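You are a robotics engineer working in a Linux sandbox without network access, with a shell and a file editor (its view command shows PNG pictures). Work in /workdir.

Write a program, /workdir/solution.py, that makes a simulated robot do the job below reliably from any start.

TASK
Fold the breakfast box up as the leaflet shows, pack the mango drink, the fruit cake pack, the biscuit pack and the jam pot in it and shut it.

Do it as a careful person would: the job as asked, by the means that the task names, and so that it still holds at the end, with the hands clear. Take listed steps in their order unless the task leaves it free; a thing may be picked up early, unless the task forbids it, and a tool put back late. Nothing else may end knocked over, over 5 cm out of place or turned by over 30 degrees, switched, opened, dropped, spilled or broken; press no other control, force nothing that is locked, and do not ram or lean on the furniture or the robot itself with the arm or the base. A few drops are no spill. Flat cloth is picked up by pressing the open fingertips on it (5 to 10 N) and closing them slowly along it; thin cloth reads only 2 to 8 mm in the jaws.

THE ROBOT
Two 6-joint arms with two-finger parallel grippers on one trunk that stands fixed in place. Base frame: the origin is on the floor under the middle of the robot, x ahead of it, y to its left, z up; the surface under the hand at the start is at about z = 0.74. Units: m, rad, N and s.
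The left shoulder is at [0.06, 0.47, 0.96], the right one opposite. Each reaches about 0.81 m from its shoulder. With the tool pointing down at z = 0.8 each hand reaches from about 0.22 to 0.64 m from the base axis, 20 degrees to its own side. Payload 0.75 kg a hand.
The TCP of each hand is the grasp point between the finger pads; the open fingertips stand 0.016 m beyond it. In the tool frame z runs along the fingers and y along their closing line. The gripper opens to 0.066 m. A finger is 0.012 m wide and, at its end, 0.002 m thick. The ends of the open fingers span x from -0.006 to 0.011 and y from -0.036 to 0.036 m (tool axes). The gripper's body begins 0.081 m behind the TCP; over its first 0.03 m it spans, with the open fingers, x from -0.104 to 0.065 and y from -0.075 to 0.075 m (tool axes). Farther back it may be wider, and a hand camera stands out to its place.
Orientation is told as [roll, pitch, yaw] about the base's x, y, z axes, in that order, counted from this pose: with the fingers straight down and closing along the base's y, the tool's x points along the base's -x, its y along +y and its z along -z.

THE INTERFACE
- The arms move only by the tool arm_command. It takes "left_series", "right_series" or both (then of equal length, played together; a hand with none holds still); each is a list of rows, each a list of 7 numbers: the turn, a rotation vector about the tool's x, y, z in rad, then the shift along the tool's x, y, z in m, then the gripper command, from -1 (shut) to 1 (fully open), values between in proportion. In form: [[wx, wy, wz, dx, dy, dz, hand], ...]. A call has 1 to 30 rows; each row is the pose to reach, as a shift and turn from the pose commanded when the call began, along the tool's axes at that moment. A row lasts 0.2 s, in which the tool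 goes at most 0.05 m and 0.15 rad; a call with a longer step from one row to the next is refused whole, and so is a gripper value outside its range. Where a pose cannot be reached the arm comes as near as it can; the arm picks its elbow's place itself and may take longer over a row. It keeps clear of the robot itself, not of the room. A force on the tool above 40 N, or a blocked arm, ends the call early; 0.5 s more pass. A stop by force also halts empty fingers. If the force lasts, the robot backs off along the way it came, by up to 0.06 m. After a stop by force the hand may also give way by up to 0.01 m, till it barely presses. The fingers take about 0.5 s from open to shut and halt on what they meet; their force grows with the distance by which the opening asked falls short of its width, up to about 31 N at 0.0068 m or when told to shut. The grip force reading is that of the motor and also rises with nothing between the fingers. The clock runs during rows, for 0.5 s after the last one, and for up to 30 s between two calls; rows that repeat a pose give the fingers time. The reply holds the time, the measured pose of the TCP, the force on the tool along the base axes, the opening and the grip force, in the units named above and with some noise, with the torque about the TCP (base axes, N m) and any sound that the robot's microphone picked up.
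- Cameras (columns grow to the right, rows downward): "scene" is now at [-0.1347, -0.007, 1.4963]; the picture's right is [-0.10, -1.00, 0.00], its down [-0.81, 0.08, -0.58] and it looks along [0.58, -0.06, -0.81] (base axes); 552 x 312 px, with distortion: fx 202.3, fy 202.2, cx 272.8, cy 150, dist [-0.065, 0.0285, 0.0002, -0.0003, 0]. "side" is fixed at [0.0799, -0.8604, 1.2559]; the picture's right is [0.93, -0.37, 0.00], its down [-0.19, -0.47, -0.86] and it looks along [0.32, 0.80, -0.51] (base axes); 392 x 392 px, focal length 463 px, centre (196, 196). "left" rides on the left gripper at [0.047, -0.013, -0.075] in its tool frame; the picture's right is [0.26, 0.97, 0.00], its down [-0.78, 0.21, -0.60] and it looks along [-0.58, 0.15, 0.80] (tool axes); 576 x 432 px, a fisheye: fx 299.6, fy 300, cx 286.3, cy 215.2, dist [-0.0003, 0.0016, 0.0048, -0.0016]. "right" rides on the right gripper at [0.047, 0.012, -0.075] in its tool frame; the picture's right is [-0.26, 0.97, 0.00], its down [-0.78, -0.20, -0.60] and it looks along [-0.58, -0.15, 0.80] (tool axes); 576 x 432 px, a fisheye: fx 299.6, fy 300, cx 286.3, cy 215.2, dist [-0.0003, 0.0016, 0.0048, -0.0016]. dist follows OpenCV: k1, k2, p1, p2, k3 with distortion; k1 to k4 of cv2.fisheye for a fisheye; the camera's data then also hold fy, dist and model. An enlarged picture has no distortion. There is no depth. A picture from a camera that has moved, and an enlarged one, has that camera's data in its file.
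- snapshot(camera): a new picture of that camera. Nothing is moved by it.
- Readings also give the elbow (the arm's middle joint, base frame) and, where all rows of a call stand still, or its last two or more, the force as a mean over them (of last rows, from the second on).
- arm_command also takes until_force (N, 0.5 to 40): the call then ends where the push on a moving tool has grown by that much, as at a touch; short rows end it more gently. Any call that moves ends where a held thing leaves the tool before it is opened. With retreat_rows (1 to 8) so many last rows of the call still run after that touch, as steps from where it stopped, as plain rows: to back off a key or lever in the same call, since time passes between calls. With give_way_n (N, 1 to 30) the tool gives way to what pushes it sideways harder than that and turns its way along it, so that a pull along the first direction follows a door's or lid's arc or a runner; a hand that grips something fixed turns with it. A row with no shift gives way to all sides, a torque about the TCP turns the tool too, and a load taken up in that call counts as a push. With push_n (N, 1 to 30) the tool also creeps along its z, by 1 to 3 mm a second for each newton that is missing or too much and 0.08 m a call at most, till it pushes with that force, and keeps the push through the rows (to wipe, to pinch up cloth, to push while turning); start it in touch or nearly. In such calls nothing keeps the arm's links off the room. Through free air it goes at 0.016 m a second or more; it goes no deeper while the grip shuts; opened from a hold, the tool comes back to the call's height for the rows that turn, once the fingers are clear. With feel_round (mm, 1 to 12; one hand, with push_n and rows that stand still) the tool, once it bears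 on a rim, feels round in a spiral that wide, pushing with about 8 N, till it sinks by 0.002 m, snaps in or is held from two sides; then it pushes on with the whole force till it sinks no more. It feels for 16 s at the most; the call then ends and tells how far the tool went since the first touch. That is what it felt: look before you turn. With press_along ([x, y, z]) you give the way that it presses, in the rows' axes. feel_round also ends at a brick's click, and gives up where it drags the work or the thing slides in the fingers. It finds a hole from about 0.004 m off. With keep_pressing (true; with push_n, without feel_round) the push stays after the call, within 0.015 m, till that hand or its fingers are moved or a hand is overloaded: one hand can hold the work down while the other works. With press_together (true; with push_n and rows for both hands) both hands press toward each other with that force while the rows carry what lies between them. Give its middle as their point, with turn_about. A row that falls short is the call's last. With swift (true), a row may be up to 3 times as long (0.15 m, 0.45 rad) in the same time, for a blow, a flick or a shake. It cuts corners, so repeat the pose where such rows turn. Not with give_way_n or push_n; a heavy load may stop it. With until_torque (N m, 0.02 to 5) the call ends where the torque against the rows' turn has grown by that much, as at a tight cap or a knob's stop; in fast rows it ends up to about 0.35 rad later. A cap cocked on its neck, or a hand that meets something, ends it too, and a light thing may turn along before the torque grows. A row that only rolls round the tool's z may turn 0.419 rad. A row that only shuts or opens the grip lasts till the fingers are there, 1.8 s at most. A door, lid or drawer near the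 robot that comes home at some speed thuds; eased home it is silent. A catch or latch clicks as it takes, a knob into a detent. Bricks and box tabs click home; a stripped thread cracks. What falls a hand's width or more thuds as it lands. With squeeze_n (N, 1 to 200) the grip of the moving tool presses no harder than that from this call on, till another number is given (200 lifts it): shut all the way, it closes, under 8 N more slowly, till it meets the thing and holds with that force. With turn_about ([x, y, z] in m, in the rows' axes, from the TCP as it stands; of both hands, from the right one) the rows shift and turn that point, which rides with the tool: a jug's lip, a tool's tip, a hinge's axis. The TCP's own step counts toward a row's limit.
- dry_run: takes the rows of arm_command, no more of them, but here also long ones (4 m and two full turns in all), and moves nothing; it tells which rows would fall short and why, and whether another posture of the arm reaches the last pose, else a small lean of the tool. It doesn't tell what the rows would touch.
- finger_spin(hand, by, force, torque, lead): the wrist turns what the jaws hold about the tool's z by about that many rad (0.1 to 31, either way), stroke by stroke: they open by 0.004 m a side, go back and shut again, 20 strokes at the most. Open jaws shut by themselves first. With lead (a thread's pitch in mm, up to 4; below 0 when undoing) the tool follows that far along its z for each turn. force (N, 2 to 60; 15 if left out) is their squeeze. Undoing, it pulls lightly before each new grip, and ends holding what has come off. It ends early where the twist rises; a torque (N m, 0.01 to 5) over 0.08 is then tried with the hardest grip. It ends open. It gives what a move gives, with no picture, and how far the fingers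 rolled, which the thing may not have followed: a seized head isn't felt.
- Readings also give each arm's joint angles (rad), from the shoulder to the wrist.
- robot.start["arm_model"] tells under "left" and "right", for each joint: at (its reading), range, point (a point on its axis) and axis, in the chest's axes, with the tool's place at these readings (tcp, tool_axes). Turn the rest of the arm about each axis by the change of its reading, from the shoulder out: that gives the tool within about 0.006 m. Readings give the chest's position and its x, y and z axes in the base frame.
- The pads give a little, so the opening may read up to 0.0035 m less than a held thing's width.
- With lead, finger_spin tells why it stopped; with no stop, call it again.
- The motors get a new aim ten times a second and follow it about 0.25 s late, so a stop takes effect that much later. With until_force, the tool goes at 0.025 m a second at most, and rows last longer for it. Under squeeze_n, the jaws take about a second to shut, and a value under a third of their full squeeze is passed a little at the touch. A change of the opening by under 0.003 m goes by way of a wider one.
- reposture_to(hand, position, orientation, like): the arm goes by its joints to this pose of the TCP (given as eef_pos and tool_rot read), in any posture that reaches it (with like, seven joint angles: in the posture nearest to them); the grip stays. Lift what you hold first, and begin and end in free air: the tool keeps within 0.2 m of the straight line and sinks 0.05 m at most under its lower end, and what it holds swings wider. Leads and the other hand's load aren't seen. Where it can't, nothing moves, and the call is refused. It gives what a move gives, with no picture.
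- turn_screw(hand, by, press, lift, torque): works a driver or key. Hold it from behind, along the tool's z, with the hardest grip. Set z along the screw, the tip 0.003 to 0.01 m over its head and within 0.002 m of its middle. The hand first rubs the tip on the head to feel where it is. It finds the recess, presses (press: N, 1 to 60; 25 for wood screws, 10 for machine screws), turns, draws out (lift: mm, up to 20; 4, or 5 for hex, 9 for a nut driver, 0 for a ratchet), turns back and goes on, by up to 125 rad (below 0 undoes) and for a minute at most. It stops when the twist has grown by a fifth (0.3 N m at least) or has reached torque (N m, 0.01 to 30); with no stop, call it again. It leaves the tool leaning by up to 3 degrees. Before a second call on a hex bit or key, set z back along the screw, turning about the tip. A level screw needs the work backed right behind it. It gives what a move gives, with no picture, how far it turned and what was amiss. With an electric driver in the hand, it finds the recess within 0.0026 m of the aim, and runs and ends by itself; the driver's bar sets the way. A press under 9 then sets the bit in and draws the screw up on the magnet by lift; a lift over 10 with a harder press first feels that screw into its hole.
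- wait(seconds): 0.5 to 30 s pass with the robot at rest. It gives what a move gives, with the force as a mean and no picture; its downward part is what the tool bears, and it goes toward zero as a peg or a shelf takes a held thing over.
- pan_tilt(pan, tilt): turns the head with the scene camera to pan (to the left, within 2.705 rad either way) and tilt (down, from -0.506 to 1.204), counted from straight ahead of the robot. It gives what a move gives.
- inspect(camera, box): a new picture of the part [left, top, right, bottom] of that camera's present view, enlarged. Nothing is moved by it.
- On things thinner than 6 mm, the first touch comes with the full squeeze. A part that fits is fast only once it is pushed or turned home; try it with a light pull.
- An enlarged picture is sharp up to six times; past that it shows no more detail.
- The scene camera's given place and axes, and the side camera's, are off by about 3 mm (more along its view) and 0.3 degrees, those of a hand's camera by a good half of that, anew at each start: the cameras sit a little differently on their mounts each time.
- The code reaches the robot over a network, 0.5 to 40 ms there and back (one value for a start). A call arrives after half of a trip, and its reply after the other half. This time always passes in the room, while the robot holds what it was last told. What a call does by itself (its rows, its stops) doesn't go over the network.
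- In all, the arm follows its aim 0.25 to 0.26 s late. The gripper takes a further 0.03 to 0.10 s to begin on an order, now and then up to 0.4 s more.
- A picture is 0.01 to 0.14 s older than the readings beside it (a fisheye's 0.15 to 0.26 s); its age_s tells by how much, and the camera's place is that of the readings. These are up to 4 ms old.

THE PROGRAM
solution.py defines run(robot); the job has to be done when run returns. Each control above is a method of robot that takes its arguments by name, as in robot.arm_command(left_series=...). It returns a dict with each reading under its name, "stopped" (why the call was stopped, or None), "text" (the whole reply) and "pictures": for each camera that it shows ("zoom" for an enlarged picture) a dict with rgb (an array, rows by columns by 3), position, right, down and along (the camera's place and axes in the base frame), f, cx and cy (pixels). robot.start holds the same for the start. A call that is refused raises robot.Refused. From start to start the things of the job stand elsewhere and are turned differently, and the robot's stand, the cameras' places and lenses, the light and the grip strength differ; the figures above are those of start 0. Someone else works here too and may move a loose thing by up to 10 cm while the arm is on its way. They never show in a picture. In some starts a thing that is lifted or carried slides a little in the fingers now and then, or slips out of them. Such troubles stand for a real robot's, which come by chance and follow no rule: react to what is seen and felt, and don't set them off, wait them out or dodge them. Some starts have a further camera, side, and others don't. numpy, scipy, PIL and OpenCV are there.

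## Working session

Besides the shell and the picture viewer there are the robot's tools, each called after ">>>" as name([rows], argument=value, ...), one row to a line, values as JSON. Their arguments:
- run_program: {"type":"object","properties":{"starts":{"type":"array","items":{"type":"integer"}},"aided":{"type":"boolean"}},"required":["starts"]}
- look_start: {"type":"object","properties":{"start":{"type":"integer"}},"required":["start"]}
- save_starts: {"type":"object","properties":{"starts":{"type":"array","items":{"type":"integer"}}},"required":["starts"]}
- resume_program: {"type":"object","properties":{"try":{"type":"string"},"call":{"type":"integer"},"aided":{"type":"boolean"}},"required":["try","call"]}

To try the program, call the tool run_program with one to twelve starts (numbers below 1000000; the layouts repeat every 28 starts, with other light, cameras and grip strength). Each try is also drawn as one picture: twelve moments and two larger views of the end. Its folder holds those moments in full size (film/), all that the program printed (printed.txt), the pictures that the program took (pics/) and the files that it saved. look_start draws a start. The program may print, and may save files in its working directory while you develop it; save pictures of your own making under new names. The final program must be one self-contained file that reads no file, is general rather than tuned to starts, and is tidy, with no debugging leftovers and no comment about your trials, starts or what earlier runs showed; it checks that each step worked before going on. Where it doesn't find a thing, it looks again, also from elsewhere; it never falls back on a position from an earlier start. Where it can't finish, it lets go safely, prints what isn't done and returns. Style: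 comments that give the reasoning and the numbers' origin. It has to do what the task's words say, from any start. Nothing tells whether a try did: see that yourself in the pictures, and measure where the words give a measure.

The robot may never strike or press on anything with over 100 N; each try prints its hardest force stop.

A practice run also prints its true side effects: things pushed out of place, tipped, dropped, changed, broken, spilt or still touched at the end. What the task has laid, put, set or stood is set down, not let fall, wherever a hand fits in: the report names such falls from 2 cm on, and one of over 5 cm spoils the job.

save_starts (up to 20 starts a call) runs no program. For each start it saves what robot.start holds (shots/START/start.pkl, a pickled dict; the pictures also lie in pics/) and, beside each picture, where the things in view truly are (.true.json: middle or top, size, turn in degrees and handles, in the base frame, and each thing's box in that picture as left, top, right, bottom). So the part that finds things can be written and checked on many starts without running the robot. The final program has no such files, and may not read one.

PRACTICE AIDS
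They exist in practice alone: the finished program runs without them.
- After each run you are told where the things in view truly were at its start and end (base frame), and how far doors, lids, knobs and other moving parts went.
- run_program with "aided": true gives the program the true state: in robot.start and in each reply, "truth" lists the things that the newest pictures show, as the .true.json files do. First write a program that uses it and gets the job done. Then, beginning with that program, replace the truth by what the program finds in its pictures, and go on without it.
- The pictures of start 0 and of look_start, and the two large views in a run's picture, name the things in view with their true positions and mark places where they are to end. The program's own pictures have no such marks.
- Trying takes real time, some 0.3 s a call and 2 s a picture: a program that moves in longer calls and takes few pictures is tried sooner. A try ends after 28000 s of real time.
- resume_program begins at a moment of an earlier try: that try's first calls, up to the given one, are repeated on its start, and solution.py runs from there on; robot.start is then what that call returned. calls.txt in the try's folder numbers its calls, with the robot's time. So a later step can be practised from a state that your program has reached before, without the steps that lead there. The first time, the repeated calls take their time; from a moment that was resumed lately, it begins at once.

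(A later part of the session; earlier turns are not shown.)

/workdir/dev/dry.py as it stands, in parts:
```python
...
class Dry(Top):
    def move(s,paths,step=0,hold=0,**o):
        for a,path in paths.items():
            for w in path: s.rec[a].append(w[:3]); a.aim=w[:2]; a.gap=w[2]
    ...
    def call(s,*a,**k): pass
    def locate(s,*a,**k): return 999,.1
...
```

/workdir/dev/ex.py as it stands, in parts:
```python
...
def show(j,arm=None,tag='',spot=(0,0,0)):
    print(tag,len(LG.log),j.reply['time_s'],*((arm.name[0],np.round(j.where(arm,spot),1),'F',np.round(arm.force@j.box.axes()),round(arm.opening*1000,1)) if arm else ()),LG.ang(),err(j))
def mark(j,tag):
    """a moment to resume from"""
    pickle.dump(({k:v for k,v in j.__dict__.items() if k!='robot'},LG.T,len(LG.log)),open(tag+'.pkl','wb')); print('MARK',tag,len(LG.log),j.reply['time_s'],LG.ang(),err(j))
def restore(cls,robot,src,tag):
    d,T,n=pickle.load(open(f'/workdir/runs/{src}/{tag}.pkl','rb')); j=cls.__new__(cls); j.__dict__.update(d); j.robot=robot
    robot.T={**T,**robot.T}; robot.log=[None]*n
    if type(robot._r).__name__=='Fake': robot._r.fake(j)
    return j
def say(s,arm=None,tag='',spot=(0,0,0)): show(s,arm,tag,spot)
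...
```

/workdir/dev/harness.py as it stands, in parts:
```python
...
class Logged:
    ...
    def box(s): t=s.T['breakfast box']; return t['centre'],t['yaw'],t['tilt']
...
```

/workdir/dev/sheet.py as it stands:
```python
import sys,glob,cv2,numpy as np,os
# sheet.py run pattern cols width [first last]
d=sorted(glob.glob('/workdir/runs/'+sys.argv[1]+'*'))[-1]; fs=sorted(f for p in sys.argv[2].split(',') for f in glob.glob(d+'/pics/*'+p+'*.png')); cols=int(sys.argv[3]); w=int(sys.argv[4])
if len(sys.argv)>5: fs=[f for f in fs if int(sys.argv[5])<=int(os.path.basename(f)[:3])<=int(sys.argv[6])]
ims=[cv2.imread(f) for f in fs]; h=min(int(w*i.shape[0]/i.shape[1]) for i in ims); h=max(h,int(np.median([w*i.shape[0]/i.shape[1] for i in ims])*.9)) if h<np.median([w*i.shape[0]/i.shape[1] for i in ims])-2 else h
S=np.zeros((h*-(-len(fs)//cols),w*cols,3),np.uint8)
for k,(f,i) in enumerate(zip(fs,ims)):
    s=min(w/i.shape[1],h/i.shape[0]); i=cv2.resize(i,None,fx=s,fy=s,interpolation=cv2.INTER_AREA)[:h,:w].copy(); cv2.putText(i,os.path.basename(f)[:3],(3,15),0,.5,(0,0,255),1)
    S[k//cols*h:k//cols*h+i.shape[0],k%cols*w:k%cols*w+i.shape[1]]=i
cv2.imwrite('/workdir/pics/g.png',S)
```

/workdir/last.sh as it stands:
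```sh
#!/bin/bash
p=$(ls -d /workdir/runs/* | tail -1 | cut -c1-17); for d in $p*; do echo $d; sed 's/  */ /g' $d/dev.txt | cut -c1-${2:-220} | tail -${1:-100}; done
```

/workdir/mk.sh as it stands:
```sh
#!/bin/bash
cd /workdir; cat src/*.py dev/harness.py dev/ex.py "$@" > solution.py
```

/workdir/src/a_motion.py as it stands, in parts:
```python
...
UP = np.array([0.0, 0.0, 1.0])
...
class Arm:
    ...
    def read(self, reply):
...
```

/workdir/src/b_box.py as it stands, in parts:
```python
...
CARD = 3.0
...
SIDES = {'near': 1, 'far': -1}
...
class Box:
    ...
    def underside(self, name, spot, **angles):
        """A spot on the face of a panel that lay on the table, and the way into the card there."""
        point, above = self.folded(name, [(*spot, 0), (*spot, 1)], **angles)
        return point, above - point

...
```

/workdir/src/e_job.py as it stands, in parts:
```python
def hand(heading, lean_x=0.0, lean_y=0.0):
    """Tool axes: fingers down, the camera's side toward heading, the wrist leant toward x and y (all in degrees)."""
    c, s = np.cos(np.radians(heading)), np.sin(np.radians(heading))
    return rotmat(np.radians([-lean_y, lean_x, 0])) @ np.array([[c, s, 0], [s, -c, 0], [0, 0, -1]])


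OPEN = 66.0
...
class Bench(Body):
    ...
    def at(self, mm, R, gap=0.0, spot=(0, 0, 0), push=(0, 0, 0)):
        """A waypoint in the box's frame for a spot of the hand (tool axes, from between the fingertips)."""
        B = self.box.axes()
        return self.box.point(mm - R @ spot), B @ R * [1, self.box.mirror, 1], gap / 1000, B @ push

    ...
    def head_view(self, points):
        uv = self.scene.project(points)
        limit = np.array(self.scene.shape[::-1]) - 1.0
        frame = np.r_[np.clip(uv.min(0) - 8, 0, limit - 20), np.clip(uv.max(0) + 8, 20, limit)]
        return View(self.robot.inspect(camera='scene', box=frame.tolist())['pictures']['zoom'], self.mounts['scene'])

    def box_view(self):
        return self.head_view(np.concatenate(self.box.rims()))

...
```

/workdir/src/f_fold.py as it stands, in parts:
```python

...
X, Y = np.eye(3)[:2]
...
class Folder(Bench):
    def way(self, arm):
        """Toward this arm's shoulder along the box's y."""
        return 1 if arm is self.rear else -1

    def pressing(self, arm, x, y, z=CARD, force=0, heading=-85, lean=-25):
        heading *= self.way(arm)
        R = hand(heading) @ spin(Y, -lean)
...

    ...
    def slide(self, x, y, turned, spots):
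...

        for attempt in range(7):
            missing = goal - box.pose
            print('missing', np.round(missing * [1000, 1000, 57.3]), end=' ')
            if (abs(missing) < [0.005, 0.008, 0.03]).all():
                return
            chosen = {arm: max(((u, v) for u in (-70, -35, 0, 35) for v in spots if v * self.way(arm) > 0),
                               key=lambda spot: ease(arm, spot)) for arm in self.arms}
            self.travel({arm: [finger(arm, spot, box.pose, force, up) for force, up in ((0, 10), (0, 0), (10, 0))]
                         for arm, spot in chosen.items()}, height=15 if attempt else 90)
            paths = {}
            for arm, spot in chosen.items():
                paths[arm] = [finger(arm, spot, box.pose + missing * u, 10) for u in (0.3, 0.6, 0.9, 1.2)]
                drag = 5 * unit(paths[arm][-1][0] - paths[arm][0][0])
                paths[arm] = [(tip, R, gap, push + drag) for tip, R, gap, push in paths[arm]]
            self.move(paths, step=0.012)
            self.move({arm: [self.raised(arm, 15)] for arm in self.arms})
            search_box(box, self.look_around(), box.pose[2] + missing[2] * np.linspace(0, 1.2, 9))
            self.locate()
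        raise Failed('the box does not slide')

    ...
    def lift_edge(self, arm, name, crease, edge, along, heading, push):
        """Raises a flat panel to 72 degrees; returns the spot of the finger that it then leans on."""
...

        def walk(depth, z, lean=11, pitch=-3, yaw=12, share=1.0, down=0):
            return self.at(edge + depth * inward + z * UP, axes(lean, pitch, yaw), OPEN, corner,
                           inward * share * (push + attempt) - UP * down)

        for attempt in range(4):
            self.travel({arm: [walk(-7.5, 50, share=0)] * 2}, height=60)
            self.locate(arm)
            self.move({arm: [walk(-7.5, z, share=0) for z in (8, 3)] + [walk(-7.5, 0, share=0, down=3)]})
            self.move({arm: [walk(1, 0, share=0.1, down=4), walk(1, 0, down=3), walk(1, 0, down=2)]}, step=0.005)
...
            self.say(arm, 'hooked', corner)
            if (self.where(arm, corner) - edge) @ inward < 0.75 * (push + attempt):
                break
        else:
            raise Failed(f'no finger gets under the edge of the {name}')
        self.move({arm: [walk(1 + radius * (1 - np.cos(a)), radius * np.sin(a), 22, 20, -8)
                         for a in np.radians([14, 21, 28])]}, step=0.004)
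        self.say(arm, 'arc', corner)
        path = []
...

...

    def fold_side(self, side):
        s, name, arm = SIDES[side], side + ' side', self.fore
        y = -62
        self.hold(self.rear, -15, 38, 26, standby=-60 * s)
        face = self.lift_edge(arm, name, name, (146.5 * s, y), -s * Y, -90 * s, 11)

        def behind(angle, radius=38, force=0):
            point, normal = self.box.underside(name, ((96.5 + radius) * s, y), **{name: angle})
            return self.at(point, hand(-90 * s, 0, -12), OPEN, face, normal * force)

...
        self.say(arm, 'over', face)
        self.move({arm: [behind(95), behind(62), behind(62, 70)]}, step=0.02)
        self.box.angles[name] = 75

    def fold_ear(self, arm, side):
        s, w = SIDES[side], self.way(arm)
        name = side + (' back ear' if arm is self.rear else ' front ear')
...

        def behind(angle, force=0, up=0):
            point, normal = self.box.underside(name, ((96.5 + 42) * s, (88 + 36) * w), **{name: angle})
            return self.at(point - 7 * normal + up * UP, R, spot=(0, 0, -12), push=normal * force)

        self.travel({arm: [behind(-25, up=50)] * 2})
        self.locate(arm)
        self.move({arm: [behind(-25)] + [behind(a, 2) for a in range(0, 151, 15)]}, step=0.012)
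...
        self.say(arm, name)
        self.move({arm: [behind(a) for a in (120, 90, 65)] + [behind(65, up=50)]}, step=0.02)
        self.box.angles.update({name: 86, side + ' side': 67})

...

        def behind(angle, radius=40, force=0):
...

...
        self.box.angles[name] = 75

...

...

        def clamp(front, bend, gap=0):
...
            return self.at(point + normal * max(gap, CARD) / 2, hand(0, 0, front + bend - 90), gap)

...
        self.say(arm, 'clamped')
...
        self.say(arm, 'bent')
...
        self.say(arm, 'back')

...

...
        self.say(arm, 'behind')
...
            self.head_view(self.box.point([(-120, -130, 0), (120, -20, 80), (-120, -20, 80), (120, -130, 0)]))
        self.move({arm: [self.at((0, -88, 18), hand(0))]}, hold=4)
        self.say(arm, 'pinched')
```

```bash
cd /workdir
python3 - <<'E'
s=open('src/f_fold.py').read()
a=s.index("    def crease_rim(self")
s=s[:a]+'''    def fold_front(self):
        arm = self.fore
        self.lift_edge(arm, 'inner', 'front', (0, -197), X, 0, 9)

        def clamp(front, bend, gap=0):
            point, normal = self.box.underside('inner', (0, -155), front=front, top=0, inner=bend)
            return self.at(point + normal * max(gap, CARD) / 2, hand(0, 0, front + bend - 90), gap)

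        self.move({arm: [clamp(72, 4, gap) for gap in (66, 55, 44, 33, 22, 11, 5, 0, 0)] + [clamp(92, 0)]},
                  step=0.02, hold=15)
        self.say(arm, 'clamped')
        self.move({arm: [clamp(92 - 0.8 * bend, bend) for bend in (20, 40, 60, 80)]}, step=0.01, swing=0.06, hold=10)
        self.say(arm, 'bent')
        self.move({arm: [clamp(42, 62), clamp(54, 44)] + [clamp(54, 44, 6)] * 2}, step=0.015)
        self.say(arm, 'back')

        def over(bend, lean, gap, force):
            point, normal = self.box.underside('inner', (0, -183), front=86, top=bend / 2, inner=bend / 2)
            gap = gap or (point[1] + 94) / np.cos(np.radians(lean))
            return self.at(point, hand(0, 0, -lean), gap, (0, -gap / 2, 0), normal * force)

        R = hand(0, 0, -10)
        self.move({arm: [self.at((0, y, z), R, gap) for y, z, gap in
                         ((-121, 75, 24), (-121, 112, 24), (-185, 112, 50), (-185, 66, 50), (-150, 66, 50))]})
        self.say(arm, 'behind')
        for row in ((65, 10, 55, 4), (85, 15, 60, 5), (105, 15, 54, 6), (122, 12, 0, 6), (140, 8, 0, 6), (158, 4, 0, 4), (175, 0, 0, 0)):
            self.move({arm: [over(*row)]}, step=0.008)
            self.say(arm, row[0])
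            self.head_view(self.box.point([(-120, -130, 0), (120, -20, 80), (-120, -20, 80), (120, -130, 0)]))
        self.move({arm: [self.at((0, -88, 18), hand(0))]}, hold=4)
        self.say(arm, 'pinched')
'''
s=s.replace("return self.at((x, y, z), R, OPEN, HEEL, -UP * force)","return self.at((x, y, z), R, 0, HEEL, -UP * force)").replace("HEEL = (5, 0, 0)","HEEL = (-5, 0, 0)").replace("lean=-27)","lean=-25)")
s=s.replace("((0, 10), (0, 0), (6, 0))","((0, 10), (0, 0), (10, 0))").replace("missing * u, 6)","missing * u, 10)").replace("drag = 3 *","drag = 5 *")
s=s.replace('''walk(1, 0, down=2),
                             walk(1, 3, pitch=8), walk(1, 5, pitch=20), walk(1, 5, 15, 20, -4), walk(1, 5, 22, 20, -8)]},
                      step=0.005, swing=0.08)
''','''walk(1, 0, down=2)]}, step=0.005)
            self.move({arm: [walk(1, 3, pitch=8), walk(1, 5.5, pitch=20)]}, swing=0.06)
            self.move({arm: [walk(1, 5.5, 13, 20, -4), walk(1, 5.5, 22, 20, -8)]}, swing=0.06)
''').replace("def walk(depth, z, lean=13,","def walk(depth, z, lean=11,")
s=s.replace('''        self.move({arm: [behind(95, force=4), behind(112, force=5), behind(131, force=6)]}, step=0.015)
        self.call('wait', seconds=6)
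''','''        self.move({arm: [behind(92, force=5)]}, step=0.015)
        self.box.angles[name] = 88
        self.locate(creases=[name])
        self.move({arm: [behind(112, force=6), behind(131, force=6)]}, step=0.015)
        self.dwell(arm)
''').replace('''        self.call('wait', seconds=5)
        self.say(arm, name)''','''        self.dwell(arm)
        self.say(arm, name)''')
s=s.replace('''    def fold_side(self''','''    def dwell(self, arm):
        for _ in range(2):
            self.move({arm: [(*arm.aim, arm.gap, arm.push + (arm.aim[0] - arm.tip) * 700)]}, hold=10)

    def fold_side(self''')
s=s.replace('''    def fold_front(self''','''    def straighten(self, side):
        s, name, arm = SIDES[side], side + ' side', self.rear

        def behind(angle, radius=40, force=0):
            point, normal = self.box.underside(name, ((96.5 + radius) * s, 70), **{name: angle})
            return self.at(point - 7 * normal, self.stirring(arm, s), push=normal * force)

        self.move({arm: [behind(45, 75), behind(45), behind(70), behind(92, force=3)]}, step=0.02, hold=2)
        self.say(arm, 'straight')
        self.move({arm: [behind(55), behind(55, 75)]})
        self.box.angles[name] = 75

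    def stirring(self, arm, s):
        w = self.way(arm)
        return hand(45, 16, 22) if s < 0 < w else hand(30 * w, 0, 17 * w)

    def fold_front(self''').replace("R = hand(45, 16, 22) if s < 0 < w else hand(30 * w, 0, 17 * w)","R = self.stirring(arm, s)")
open('src/f_fold.py','w').write(s)
E
cat > dev/e12.py <<'E'
def experiment(robot):
    j=restore(Folder,robot,'026_start7','front'); a=j.fore
    LG.only=('front','top','inner','sideR','sideL','earFR','earFL')
    j.fold_front()
    j.move({a:[j.at((0,-88,18),hand(0),30),j.at((0,-88,90),hand(0),30)]}); show(j,a,'rel'); j.box_view(); mark(j,'roll')
E
./mk.sh dev/e12.py; CL=14 python3 dev/fake.py 7 | cut -c1-300
```

```text
7 | sim time | 281.8 | lines | 17
```

>>> resume_program(try="026_start7", call=124, aided=true)

```text
start 7: the program ran to its end; ended at 285 s after 31 calls; force stops 0; side effects: hk box is still touched; picture: runs/028_start7/film.png
truly, at the start (base frame, m): breakfast box middle [0.462, 0.07, 0.741], turned -175.0 degrees; mango drink middle [0.319, 0.318, 0.756], turned 78.0 degrees; breakfast box inside top [0.462, 0.068, 0.743], turned -175.0 degrees; fruit cake pack middle [0.329, 0.442, 0.756], turned -48.0 degrees; biscuit pack middle [0.327, -0.371, 0.753], turned -134.0 degrees; jam pot middle [0.445, -0.479, 0.757], turned 174.0 degrees; breakfast box inner wall middle [0.446, 0.244, 0.741], turned to -0.0 degrees (shut 90.0, open 0.0); breakfast box wall top middle [0.448, 0.215, 0.741], turned to -0.0 degrees (shut 90.0, open 0.0); breakfast box front wall middle [0.451, 0.187, 0.741], turned to -0.0 degrees (shut 90.0, open 0.0); breakfast box right lid wing middle [0.373, -0.172, 0.741], turned to 0.0 degrees (shut 90.0, open 0.0); breakfast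 box right back ear middle [0.352, -0.058, 0.741], turned to 0.0 degrees (shut 90.0, open 0.0); breakfast box right front ear middle [0.329, 0.175, 0.741], turned to -0.0 degrees (shut 90.0, open 0.0); breakfast box left front ear middle [0.572, 0.198, 0.741], turned to -0.0 degrees (shut 90.0, open 0.0); breakfast box lid middle [0.484, -0.158, 0.741], turned to 0.0 degrees (shut 90.0, open 0.0); breakfast box back wall middle [0.473, -0.047, 0.741], turned to -0.0 degrees (shut 90.0, open 0.0); breakfast box right side middle [0.341, 0.058, 0.741], turned to 0.0 degrees (shut 90.0, open 0.0)
truly, at the end (base frame, m): breakfast box middle [0.439, 0.032, 0.741], turned 179.0 degrees; mango drink middle [0.319, 0.318, 0.756], turned 78.0 degrees; breakfast box inside top [0.439, 0.03, 0.743], turned 179.0 degrees; fruit cake pack middle [0.329, 0.442, 0.756], turned -48.0 degrees; biscuit pack middle [0.327, -0.371, 0.753], turned -134.0 degrees; jam pot middle [0.445, -0.479, 0.757], turned 174.0 degrees; breakfast box inner wall middle [0.44, 0.128, 0.811], turned to 34.0 degrees (shut 90.0, open 0.0); breakfast box wall top middle [0.44, 0.147, 0.79], turned to 40.2 degrees (shut 90.0, open 0.0); breakfast box back wall middle [0.437, -0.086, 0.742], turned to 0.4 degrees (shut 90.0, open 0.0); breakfast box left back ear middle [0.524, -0.066, 0.777], turned to 73.3 degrees (shut 90.0, open 0.0); breakfast box front wall middle [0.44, 0.136, 0.764], turned to 61.3 degrees (shut 90.0, open 0.0); breakfast box left side middle [0.548, 0.03, 0.763], turned to 58.8 degrees (shut 90.0, open 0.0); breakfast box right back ear middle [0.353, -0.056, 0.778], turned to 89.3 degrees (shut 90.0, open 0.0); breakfast box right front ear middle [0.357, 0.121, 0.778], turned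 to 91.2 degrees (shut 90.0, open 0.0); breakfast box left front ear middle [0.525, 0.121, 0.778], turned to 86.3 degrees (shut 90.0, open 0.0); breakfast box right side middle [0.33, 0.033, 0.764], turned to 61.0 degrees (shut 90.0, open 0.0)
truly, parts that move: breakfast box inner wall turns from 90 (shut) to 0 (open) degrees: -0 at the start, -0 to 62.4 on the way, 34 at the end; breakfast box wall top turns from 90 (shut) to 0 (open) degrees: -0 at the start, -0.1 to 40.3 on the way, 40.2 at the end; breakfast box front wall turns from 90 (shut) to 0 (open) degrees: -0 at the start, -0 to 109.1 on the way, 61.3 at the end; breakfast box right lid wing turns from 90 (shut) to 0 (open) degrees: 0 at the start, 0 to 0 on the way, 0 at the end; breakfast box right back ear turns from 90 (shut) to 0 (open) degrees: 0 at the start, 0 to 89.3 on the way, 89.3 at the end; breakfast box right front ear turns from 90 (shut) to 0 (open) degrees: -0 at the start, -0 to 151.1 on the way, 91.2 at the end; breakfast box left front ear turns from 90 (shut) to 0 (open) degrees: -0 at the start, -0 to 149 on the way, 86.3 at the end; breakfast box lid turns from 90 (shut) to 0 (open) degrees: 0 at the start, -0.1 to 0 on the way, -0.1 at the end
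```

```bash
cd /workdir && ./last.sh 45 170 | grep -v 'calibrated'; python3 dev/sheet.py 028 zoom 4 300 131 999
```

```text
/workdir/runs/028_start7
hooked 131 251.4 l [ -1.9 -196.9 5.8] F [-7. -3. -4.] 66.0 front=2.7 top=1.4 inner=1.0 sideR=61.2 sideL=55.7 earFR=84.8 earFL=43.5 err[4.4 2.7 0.5]
arc 132 254.8 l [ -2.3 -180.2 52.1] F [ 1. -5. -4.] 66.0 front=19.9 top=12.2 inner=11.0 sideR=61.2 sideL=55.7 earFR=84.8 earFL=43.5 err[4.2 2.7 0.5]
up 133 257.8 l [ -0. -119.8 85.6] F [ 6. -7. 0.] 66.0 front=65.3 top=8.0 inner=6.9 sideR=61.2 sideL=55.7 earFR=84.8 earFL=74.0 err[4.2 2.7 0.5]
clamped 135 264.5 l [ -1.5 -92.5 66.5] F [ 6. -7. 2.] 2.0 front=85.9 top=3.8 inner=2.5 sideR=61.2 sideL=55.6 earFR=87.4 earFL=87.1 err[4.2 2.9 0.6]
bent 136 268.7 l [ -1.9 -136.3 39.3] F [ 1. -1. 3.] 2.0 front=30.5 top=12.1 inner=62.4 sideR=61.2 sideL=55.6 earFR=85.0 earFL=59.6 err[4.2 2.7 0.5]
back 137 270.0 l [ 0.8 -124.4 51.5] F [ 6. -6. 1.] 6.5 front=51.7 top=3.0 inner=36.7 sideR=61.2 sideL=55.6 earFR=85.0 earFL=64.1 err[4.2 2.7 0.5]
behind 138 272.6 l [ -0.7 -151.7 68.4] F [ 5. -4. 1.] 50.3 front=50.3 top=4.6 inner=43.7 sideR=61.2 sideL=55.6 earFR=85.0 earFL=62.9 err[4.2 2.7 0.5]
65 139 274.8 l [ -0.1 -93.5 68.5] F [ 6. -7. 2.] 54.7 front=98.2 top=3.8 inner=39.1 sideR=63.2 sideL=57.6 earFR=110.1 earFL=111.5 err[4.2 2.7 0.5]
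85 141 276.0 l [ -0. -84.5 57.2] F [-5. 5. 11.] 60.5 front=101.7 top=8.9 inner=52.6 sideR=65.7 sideL=62.5 earFR=125.0 earFL=126.4 err[4.4 2.7 0.5]
105 143 277.0 l [ -0.2 -80.1 55.1] F [ 9. -6. 17.] 54.7 front=102.5 top=10.1 inner=56.0 sideR=67.3 sideL=65.0 earFR=129.5 earFL=130.8 err[4.4 2.7 0.5]
122 145 278.0 l [ -0.3 -70.9 56.6] F [12. -7. 22.] 36.0 front=102.4 top=12.4 inner=58.5 sideR=69.4 sideL=67.6 earFR=133.4 earFL=134.8 err[4.2 2.7 0.5]
140 147 279.0 l [ -0.3 -67.5 56.7] F [13. -3. 24.] 31.3 front=103.4 top=13.2 inner=59.3 sideR=68.2 sideL=69.3 earFR=139.7 earFL=138.4 err[4.2 2.7 0.5]
158 149 280.5 l [ -0.5 -64.6 57.8] F [13. -1. 27.] 24.1 front=103.0 top=13.0 inner=61.1 sideR=68.9 sideL=69.9 earFR=140.2 earFL=139.5 err[4.2 2.7 0.5]
175 151 281.5 l [ -2.2 -66. 57.9] F [12. -2. 26.] 17.0 front=103.9 top=13.7 inner=61.0 sideR=69.8 sideL=68.6 earFR=143.5 earFL=144.0 err[4.2 2.7 0.5]
pinched 153 283.2 l [ -3.5 -65.9 55.5] F [ 3. 6. 29.] 0.0 front=109.1 top=25.4 inner=46.1 sideR=63.4 sideL=62.5 earFR=151.1 earFL=149.0 err[4.2 2.9 0.6]
rel 154 284.9 l [ 0.4 -87.3 90.7] F [ 0. -1. -4.] 29.9 front=61.6 top=40.3 inner=34.0 sideR=61.0 sideL=58.8 earFR=92.1 earFL=87.4 err[4.2 2.9 0.6]
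MARK roll 155 284.9 front=61.4 top=40.2 inner=34.0 sideR=61.0 sideL=58.8 earFR=91.4 earFL=86.6 err[4.2 2.9 0.6]
```

```bash
cd /workdir && wc -l src/* dev/*.py && cat mk.sh last.sh
```

```text
  173 src/a_motion.py
   84 src/b_box.py
  158 src/c_sight.py
   81 src/d_items.py
  120 src/e_job.py
  191 src/f_fold.py
   42 dev/a10.py
   20 dev/a2.py
   14 dev/a3.py
   17 dev/a4.py
   19 dev/a5.py
   25 dev/a6.py
   29 dev/a7.py
   64 dev/a8.py
   26 dev/a9.py
   32 dev/base0.py
   21 dev/box.py
   16 dev/cam.py
   33 dev/clear.py
   11 dev/d1.py
   37 dev/dry.py
   22 dev/e1.py
    9 dev/e10.py
   26 dev/e11.py
    5 dev/e12.py
   22 dev/e2.py
   31 dev/e3.py
   37 dev/e4.py
   33 dev/e5.py
   23 dev/e6.py
   30 dev/e7.py
   30 dev/e7_walk.py
   16 dev/e8.py
   21 dev/e9.py
   27 dev/ex.py
   55 dev/fake.py
   38 dev/harness.py
   28 dev/kin.py
   17 dev/piv.py
   10 dev/sheet.py
    8 dev/t1.py
   26 dev/t2.py
   16 dev/t3.py
   28 dev/t4.py
   31 dev/t5.py
   12 dev/top.py
 1814 total
#!/bin/bash
cd /workdir; cat src/*.py dev/harness.py dev/ex.py "$@" > solution.py
#!/bin/bash
p=$(ls -d /workdir/runs/* | tail -1 | cut -c1-17); for d in $p*; do echo $d; sed 's/  */ /g' $d/dev.txt | cut -c1-${2:-220} | tail -${1:-100}; done
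```

```bash
cd /workdir && cat src/a_motion.py src/b_box.py
```

```text
import numpy as np
import cv2
from scipy.optimize import least_squares
from scipy.spatial.transform import Rotation as Rot

DOWN = np.diag([-1.0, 1.0, -1.0])
UP = np.array([0.0, 0.0, 1.0])
JOINTS = [0, 1, 3, 4, 5, 6]
TIP = np.array([0.002, 0.0, 0.016])
UPPER, BEND, FORE, HAND = np.hypot(0.3, 0.05955), np.arctan2(0.05955, 0.3), 0.3, 0.2
Q_LOW = np.array([-2.9, -1.7, 0.5, -2.9, 0.25, -2.9])
Q_HIGH = np.array([2.9, 1.12, 2.95, 2.9, 2.08, 2.9])
STIFF = np.array([250.0, 265.0, 227.0, 78.0, 70.0, 10.0])


def unit(v):
    v = np.asarray(v, float)
    return v / np.linalg.norm(v)


def turn(axis, angle):
    x, y, z = axis
    k = np.array([[0, -z, y], [z, 0, -x], [-y, x, 0]], float)
    return np.eye(3) + np.sin(angle) * k + (1 - np.cos(angle)) * k @ k


def rotvec(R):
    return Rot.from_matrix(R).as_rotvec()


def rotmat(w):
    return Rot.from_rotvec(w).as_matrix()


def tool_axes(along, closing):
    z = unit(along)
    y = unit(closing - z * np.dot(closing, z))
    return np.column_stack([np.cross(y, z), y, z])


class Failed(Exception):
    pass


class Arm:
    def __init__(self, name, reply):
        self.name = name
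        self.side = 1 if name == 'left' else -1
        self.shoulder = np.array([0.06, 0.47 * self.side, 0.96])
        self.offset = np.zeros(6)
        self.read(reply)
        self.cmd = self.fk(self.q - np.eye(6)[1] * 0.012)
        self.aim_q = self.q.copy()
        self.slack = np.zeros(6)
        self.trim = np.zeros(6)
        self.push = np.zeros(3)
        self.gap = 0.066
        self.aim = (self.p + self.R @ TIP, self.R)

    def read(self, reply):
        n = self.name
        self.q = self.ik(np.array(reply[n + '_eef_pos']),
                         Rot.from_euler('xyz', reply[n + '_tool_rot']).as_matrix() @ DOWN)
        self.p, self.R = self.fk(self.q + self.offset)
        self.force = np.array(reply[n + '_contact_force'])
        self.opening = reply[n + '_finger_gap']
        self.tip = self.p + self.R @ TIP

    def fk(self, q):
        s = -self.side
        A = turn(UP, s * q[0])
        reach = UPPER * np.sin(q[1] + BEND) + FORE * np.sin(q[1] + q[2])
        rise = UPPER * np.cos(q[1] + BEND) + FORE * np.cos(q[1] + q[2])
        R = A @ turn((0, 1, 0), q[1] + q[2]) @ turn(UP, s * q[3]) @ turn((0, 1, 0), q[4]) @ turn(UP, s * q[5])
        return self.shoulder + A @ [reach, 0, rise] + HAND * R[:, 2], R

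    def ik(self, p, R):
        s = -self.side
        w = p - HAND * R[:, 2] - self.shoulder
        heading, d = np.arctan2(w[1], w[0]), np.linalg.norm(w)
        elbow = np.arccos(np.clip((d * d - UPPER ** 2 - FORE ** 2) / (2 * UPPER * FORE), -1, 1))
        lean = np.arccos(w[2] / d) - np.arctan2(FORE * np.sin(elbow), UPPER + FORE * np.cos(elbow))
        W = (turn(UP, heading) @ turn((0, 1, 0), lean + elbow)).T @ R
        return np.array([s * heading, lean - BEND, elbow + BEND, s * np.arctan2(W[1, 2], W[0, 2]),
                         np.arccos(np.clip(W[2, 2], -1, 1)), s * np.arctan2(W[2, 1], -W[2, 0])])

    def jacobian(self, q):
        p, R = self.fk(q)
        moved = [self.fk(q + d) for d in np.eye(6) * 1e-6]
        return np.array([np.r_[p2 - p + (R2 - R) @ TIP, rotvec(R2 @ R.T)] for p2, R2 in moved]).T / 1e-6

    def lead(self, q):
        a, b = UPPER * np.sin(q[1] + BEND), FORE * np.sin(q[1] + q[2])
        sag = np.array([0, 68 * a + 52 * b - 5, 16 - 52 * a - 28 * b, 0, 34 * a + 11 * b - 9, 0])
        band = np.array([3, 9 + 26 * a + 20 * b, 7, 3, 4.5, 3])
        return (band * self.slack - sag) / 1000 + self.trim

    def joints_for(self, tip, R):
        return self.ik(tip - R @ TIP, R) - self.offset

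    def margin(self, tip, R):
        q = self.joints_for(tip, R)
        return min((q - Q_LOW).min(), (Q_HIGH - q).min())


class Body:
    def __init__(self, robot):
        self.robot = robot
        self.reply = robot.start
        self.arms = [Arm(n, robot.start) for n in ('left', 'right')]
        self.left, self.right = self.arms

    def call(self, name, **args):
        self.reply = getattr(self.robot, name)(**args)
        for arm in self.arms:
            arm.read(self.reply)
        return self.reply

    def reset(self, arm, tip, R):
        q = arm.joints_for(tip, R)
        p, R = arm.fk(q)
        self.call('reposture_to', hand=arm.name, position=p.tolist(),
                  orientation=Rot.from_matrix(R @ DOWN).as_euler('xyz').tolist(), like=np.insert(q, 2, 0).tolist())
        arm.cmd, arm.aim, arm.aim_q = (p, R), (arm.tip, arm.R), arm.q

    def move(self, paths, step=0.035, swing=0.11, hold=0, **options):
        """paths: {arm: [(tip, R, gap[, push]), ...]}"""
        rows = {arm: [] for arm in paths}
        last = {arm: (*arm.aim, arm.gap, arm.push) for arm in paths}
        for k in range(max(map(len, paths.values()))):
            goal = {arm: (*path[min(k, len(path) - 1)], np.zeros(3))[:4] for arm, path in paths.items()}
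            n = 1
            for arm, (p, R, _, push) in goal.items():
                p0, R0, _, push0 = last[arm]
                ramp = np.linalg.norm(push - push0) / 10
                n = max(n, np.linalg.norm(p - p0) / step + ramp, np.linalg.norm(rotvec(R0.T @ R)) / swing + ramp)
            n = int(np.ceil(n - 1e-6))
            for arm, (p, R, gap, push) in goal.items():
                p0, R0, _, push0 = last[arm]
                w = rotvec(R0.T @ R)
                rows[arm] += [(p0 + (p - p0) * u, R0 @ rotmat(w * u), gap, push0 + (push - push0) * u)
                              for u in np.arange(1, n + 1) / n]
            last = goal
        for arm in rows:
            rows[arm] += rows[arm][-1:] * hold
            for p, R, *_ in rows[arm]:
                if arm.margin(p, R) < 0:
                    raise Failed(f'the {arm.name} hand cannot reach {p} {arm.joints_for(p, R)}')
        sent = {arm: [(*arm.cmd, arm.gap)] for arm in rows}
        for row in zip(*rows.values()):
            steps, n = {}, 1
            for arm, (tip, R, gap, push) in zip(rows, row):
                q = arm.joints_for(tip, R)
                arm.slack = np.clip(arm.slack + (q - arm.aim_q) / 0.001, -1, 1)
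                arm.aim, arm.aim_q, arm.gap, arm.push = (tip, R), q, gap, push
                p1, R1 = arm.fk(q + arm.lead(q) + arm.jacobian(q)[:3].T @ push / STIFF)
                p0, R0, _ = sent[arm][-1]
                steps[arm] = p0, R0, p1 - p0, rotvec(R0.T @ R1), gap
                n = max(n, int(np.linalg.norm(p1 - p0) / 0.048) + 1, int(np.linalg.norm(steps[arm][3]) / 0.135) + 1)
            for arm, (p0, R0, shift, w, gap) in steps.items():
                sent[arm] += [(p0 + shift * u, R0 @ rotmat(w * u), gap) for u in np.arange(1, n + 1) / n]
        for k in range(0, len(sent[arm]) - 1, 20):
            series = {}
            for arm, poses in sent.items():
                p0, R0, _ = poses[k]
                series[arm.name + '_series'] = [
                    [*rotvec(R0.T @ R).tolist(), *(R0.T @ (p - p0)).tolist(), float(np.clip(gap / 0.033 - 1, -1, 1))]
                    for p, R, gap in poses[k + 1:k + 21]]
                arm.cmd = poses[k:k + 21][-1][:2]
            reply = self.call('arm_command', **series, **options)
            if reply['stopped'] or any('out of reach' in key for key in reply):
                raise Failed('stopped: ' + str(reply['stopped']))
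        return self.reply


TABLE = 0.74
CARD = 3.0


def whole(half):
    return half + [(-x, y) for x, y in half[::-1]]


def mirrored(outline, sx, sy=1):
    return [(sx * x, sy * y) for x, y in outline]


# name: parent, a point of the crease, the way from the crease to the free edge, outline
PANELS = {
    'base': (None, (0, 0), (0, 1), whole([(96.5, -91.5), (96.5, 91.5)])),
    'front': ('base', (0, -91.5), (0, -1), whole([(96.5, -142.5), (96.5, -91.5)])),
    'top': ('front', (0, -142.5), (0, -1), whole([(92.5, -149.5), (92.5, -142.5)])),
    'inner': ('top', (0, -149.5), (0, -1),
              whole([(35, -197), (37, -199.7), (69, -199.7), (71, -197), (90, -197), (92.5, -149.5)])),
    'back': ('base', (0, 91.5), (0, 1), whole([(96.5, 91.5), (96.5, 142.7)])),
    'lid': ('back', (0, 142.7), (0, 1), whole([(92, 142.7), (92, 315.6)])),
    'flap': ('lid', (0, 315.6), (0, 1), whole([(86, 315.6), (75, 356)])),
}
EAR = [(98.5, 88), (145, 88), (145, 127), (134, 146), (98.5, 146)]
WING = [(92, 148), (99, 150), (108, 155.5), (117, 165), (134, 194), (134, 290), (92, 306)]
SIDES = {'near': 1, 'far': -1}
for _name, _s in SIDES.items():
    PANELS[_name + ' side'] = ('base', (96.5 * _s, 0), (_s, 0),
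                               mirrored([(96.5, -88), (146.5, -88), (146.5, 88), (96.5, 88)], _s))
    PANELS[_name + ' back ear'] = (_name + ' side', (0, 88), (0, 1), mirrored(EAR, _s))
    PANELS[_name + ' front ear'] = (_name + ' side', (0, -88), (0, -1), mirrored(EAR, _s, -1))
    PANELS[_name + ' wing'] = ('lid', (92 * _s, 0), (_s, 0), mirrored(WING, _s))


def dotted(outline, pitch=7.0):
    """The corners of an outline and points between them; also which are no corners."""
    points, plain = [], []
    for a, b in zip(outline, outline[1:] + outline[:1]):
        n = int(np.hypot(b[0] - a[0], b[1] - a[1]) / pitch) + 1
        points += list(np.linspace(a, b, n, endpoint=False))
        plain += [False] + [True] * (n - 1)
    return np.array(points), np.array(plain)


RIMS = {name: dotted(panel[3]) for name, panel in PANELS.items()}


class Box:
    def __init__(self):
        self.pose = np.zeros(3)
        self.angles = dict.fromkeys(PANELS, 0.0)
        self.mirror = 1

    def axes(self):
        return turn(UP, self.pose[2]) * [self.mirror, 1, 1]

    def point(self, mm, pose=None):
        x, y, yaw = self.pose if pose is None else pose
        return np.multiply(mm, [self.mirror, 1, 1]) @ turn(UP, yaw).T / 1000 + [x, y, TABLE]

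    def local(self, point):
        return (np.asarray(point) - [*self.pose[:2], TABLE]) @ self.axes() * 1000

    def folded(self, name, mm, **angles):
        """Where a point of the flat blank is with the creases as they are, or as given."""
        p = np.asarray(mm, float)
        while name != 'base':
            parent, (x, y), (u, v), _ = PANELS[name]
            crease = np.array([x, y, CARD / 2])
            p = (p - crease) @ turn((v, -u, 0), np.radians(angles.get(name, self.angles[name]))).T + crease
            name = parent
        return p

    def underside(self, name, spot, **angles):
        """A spot on the face of a panel that lay on the table, and the way into the card there."""
        point, above = self.folded(name, [(*spot, 0), (*spot, 1)], **angles)
        return point, above - point

    def rims(self):
        """The outline of each face of each panel, in the base frame."""
        return [self.point(self.folded(name, np.c_[points, np.full(len(points), z)]))
                for name, (points, _) in RIMS.items() for z in (0, CARD)]
```

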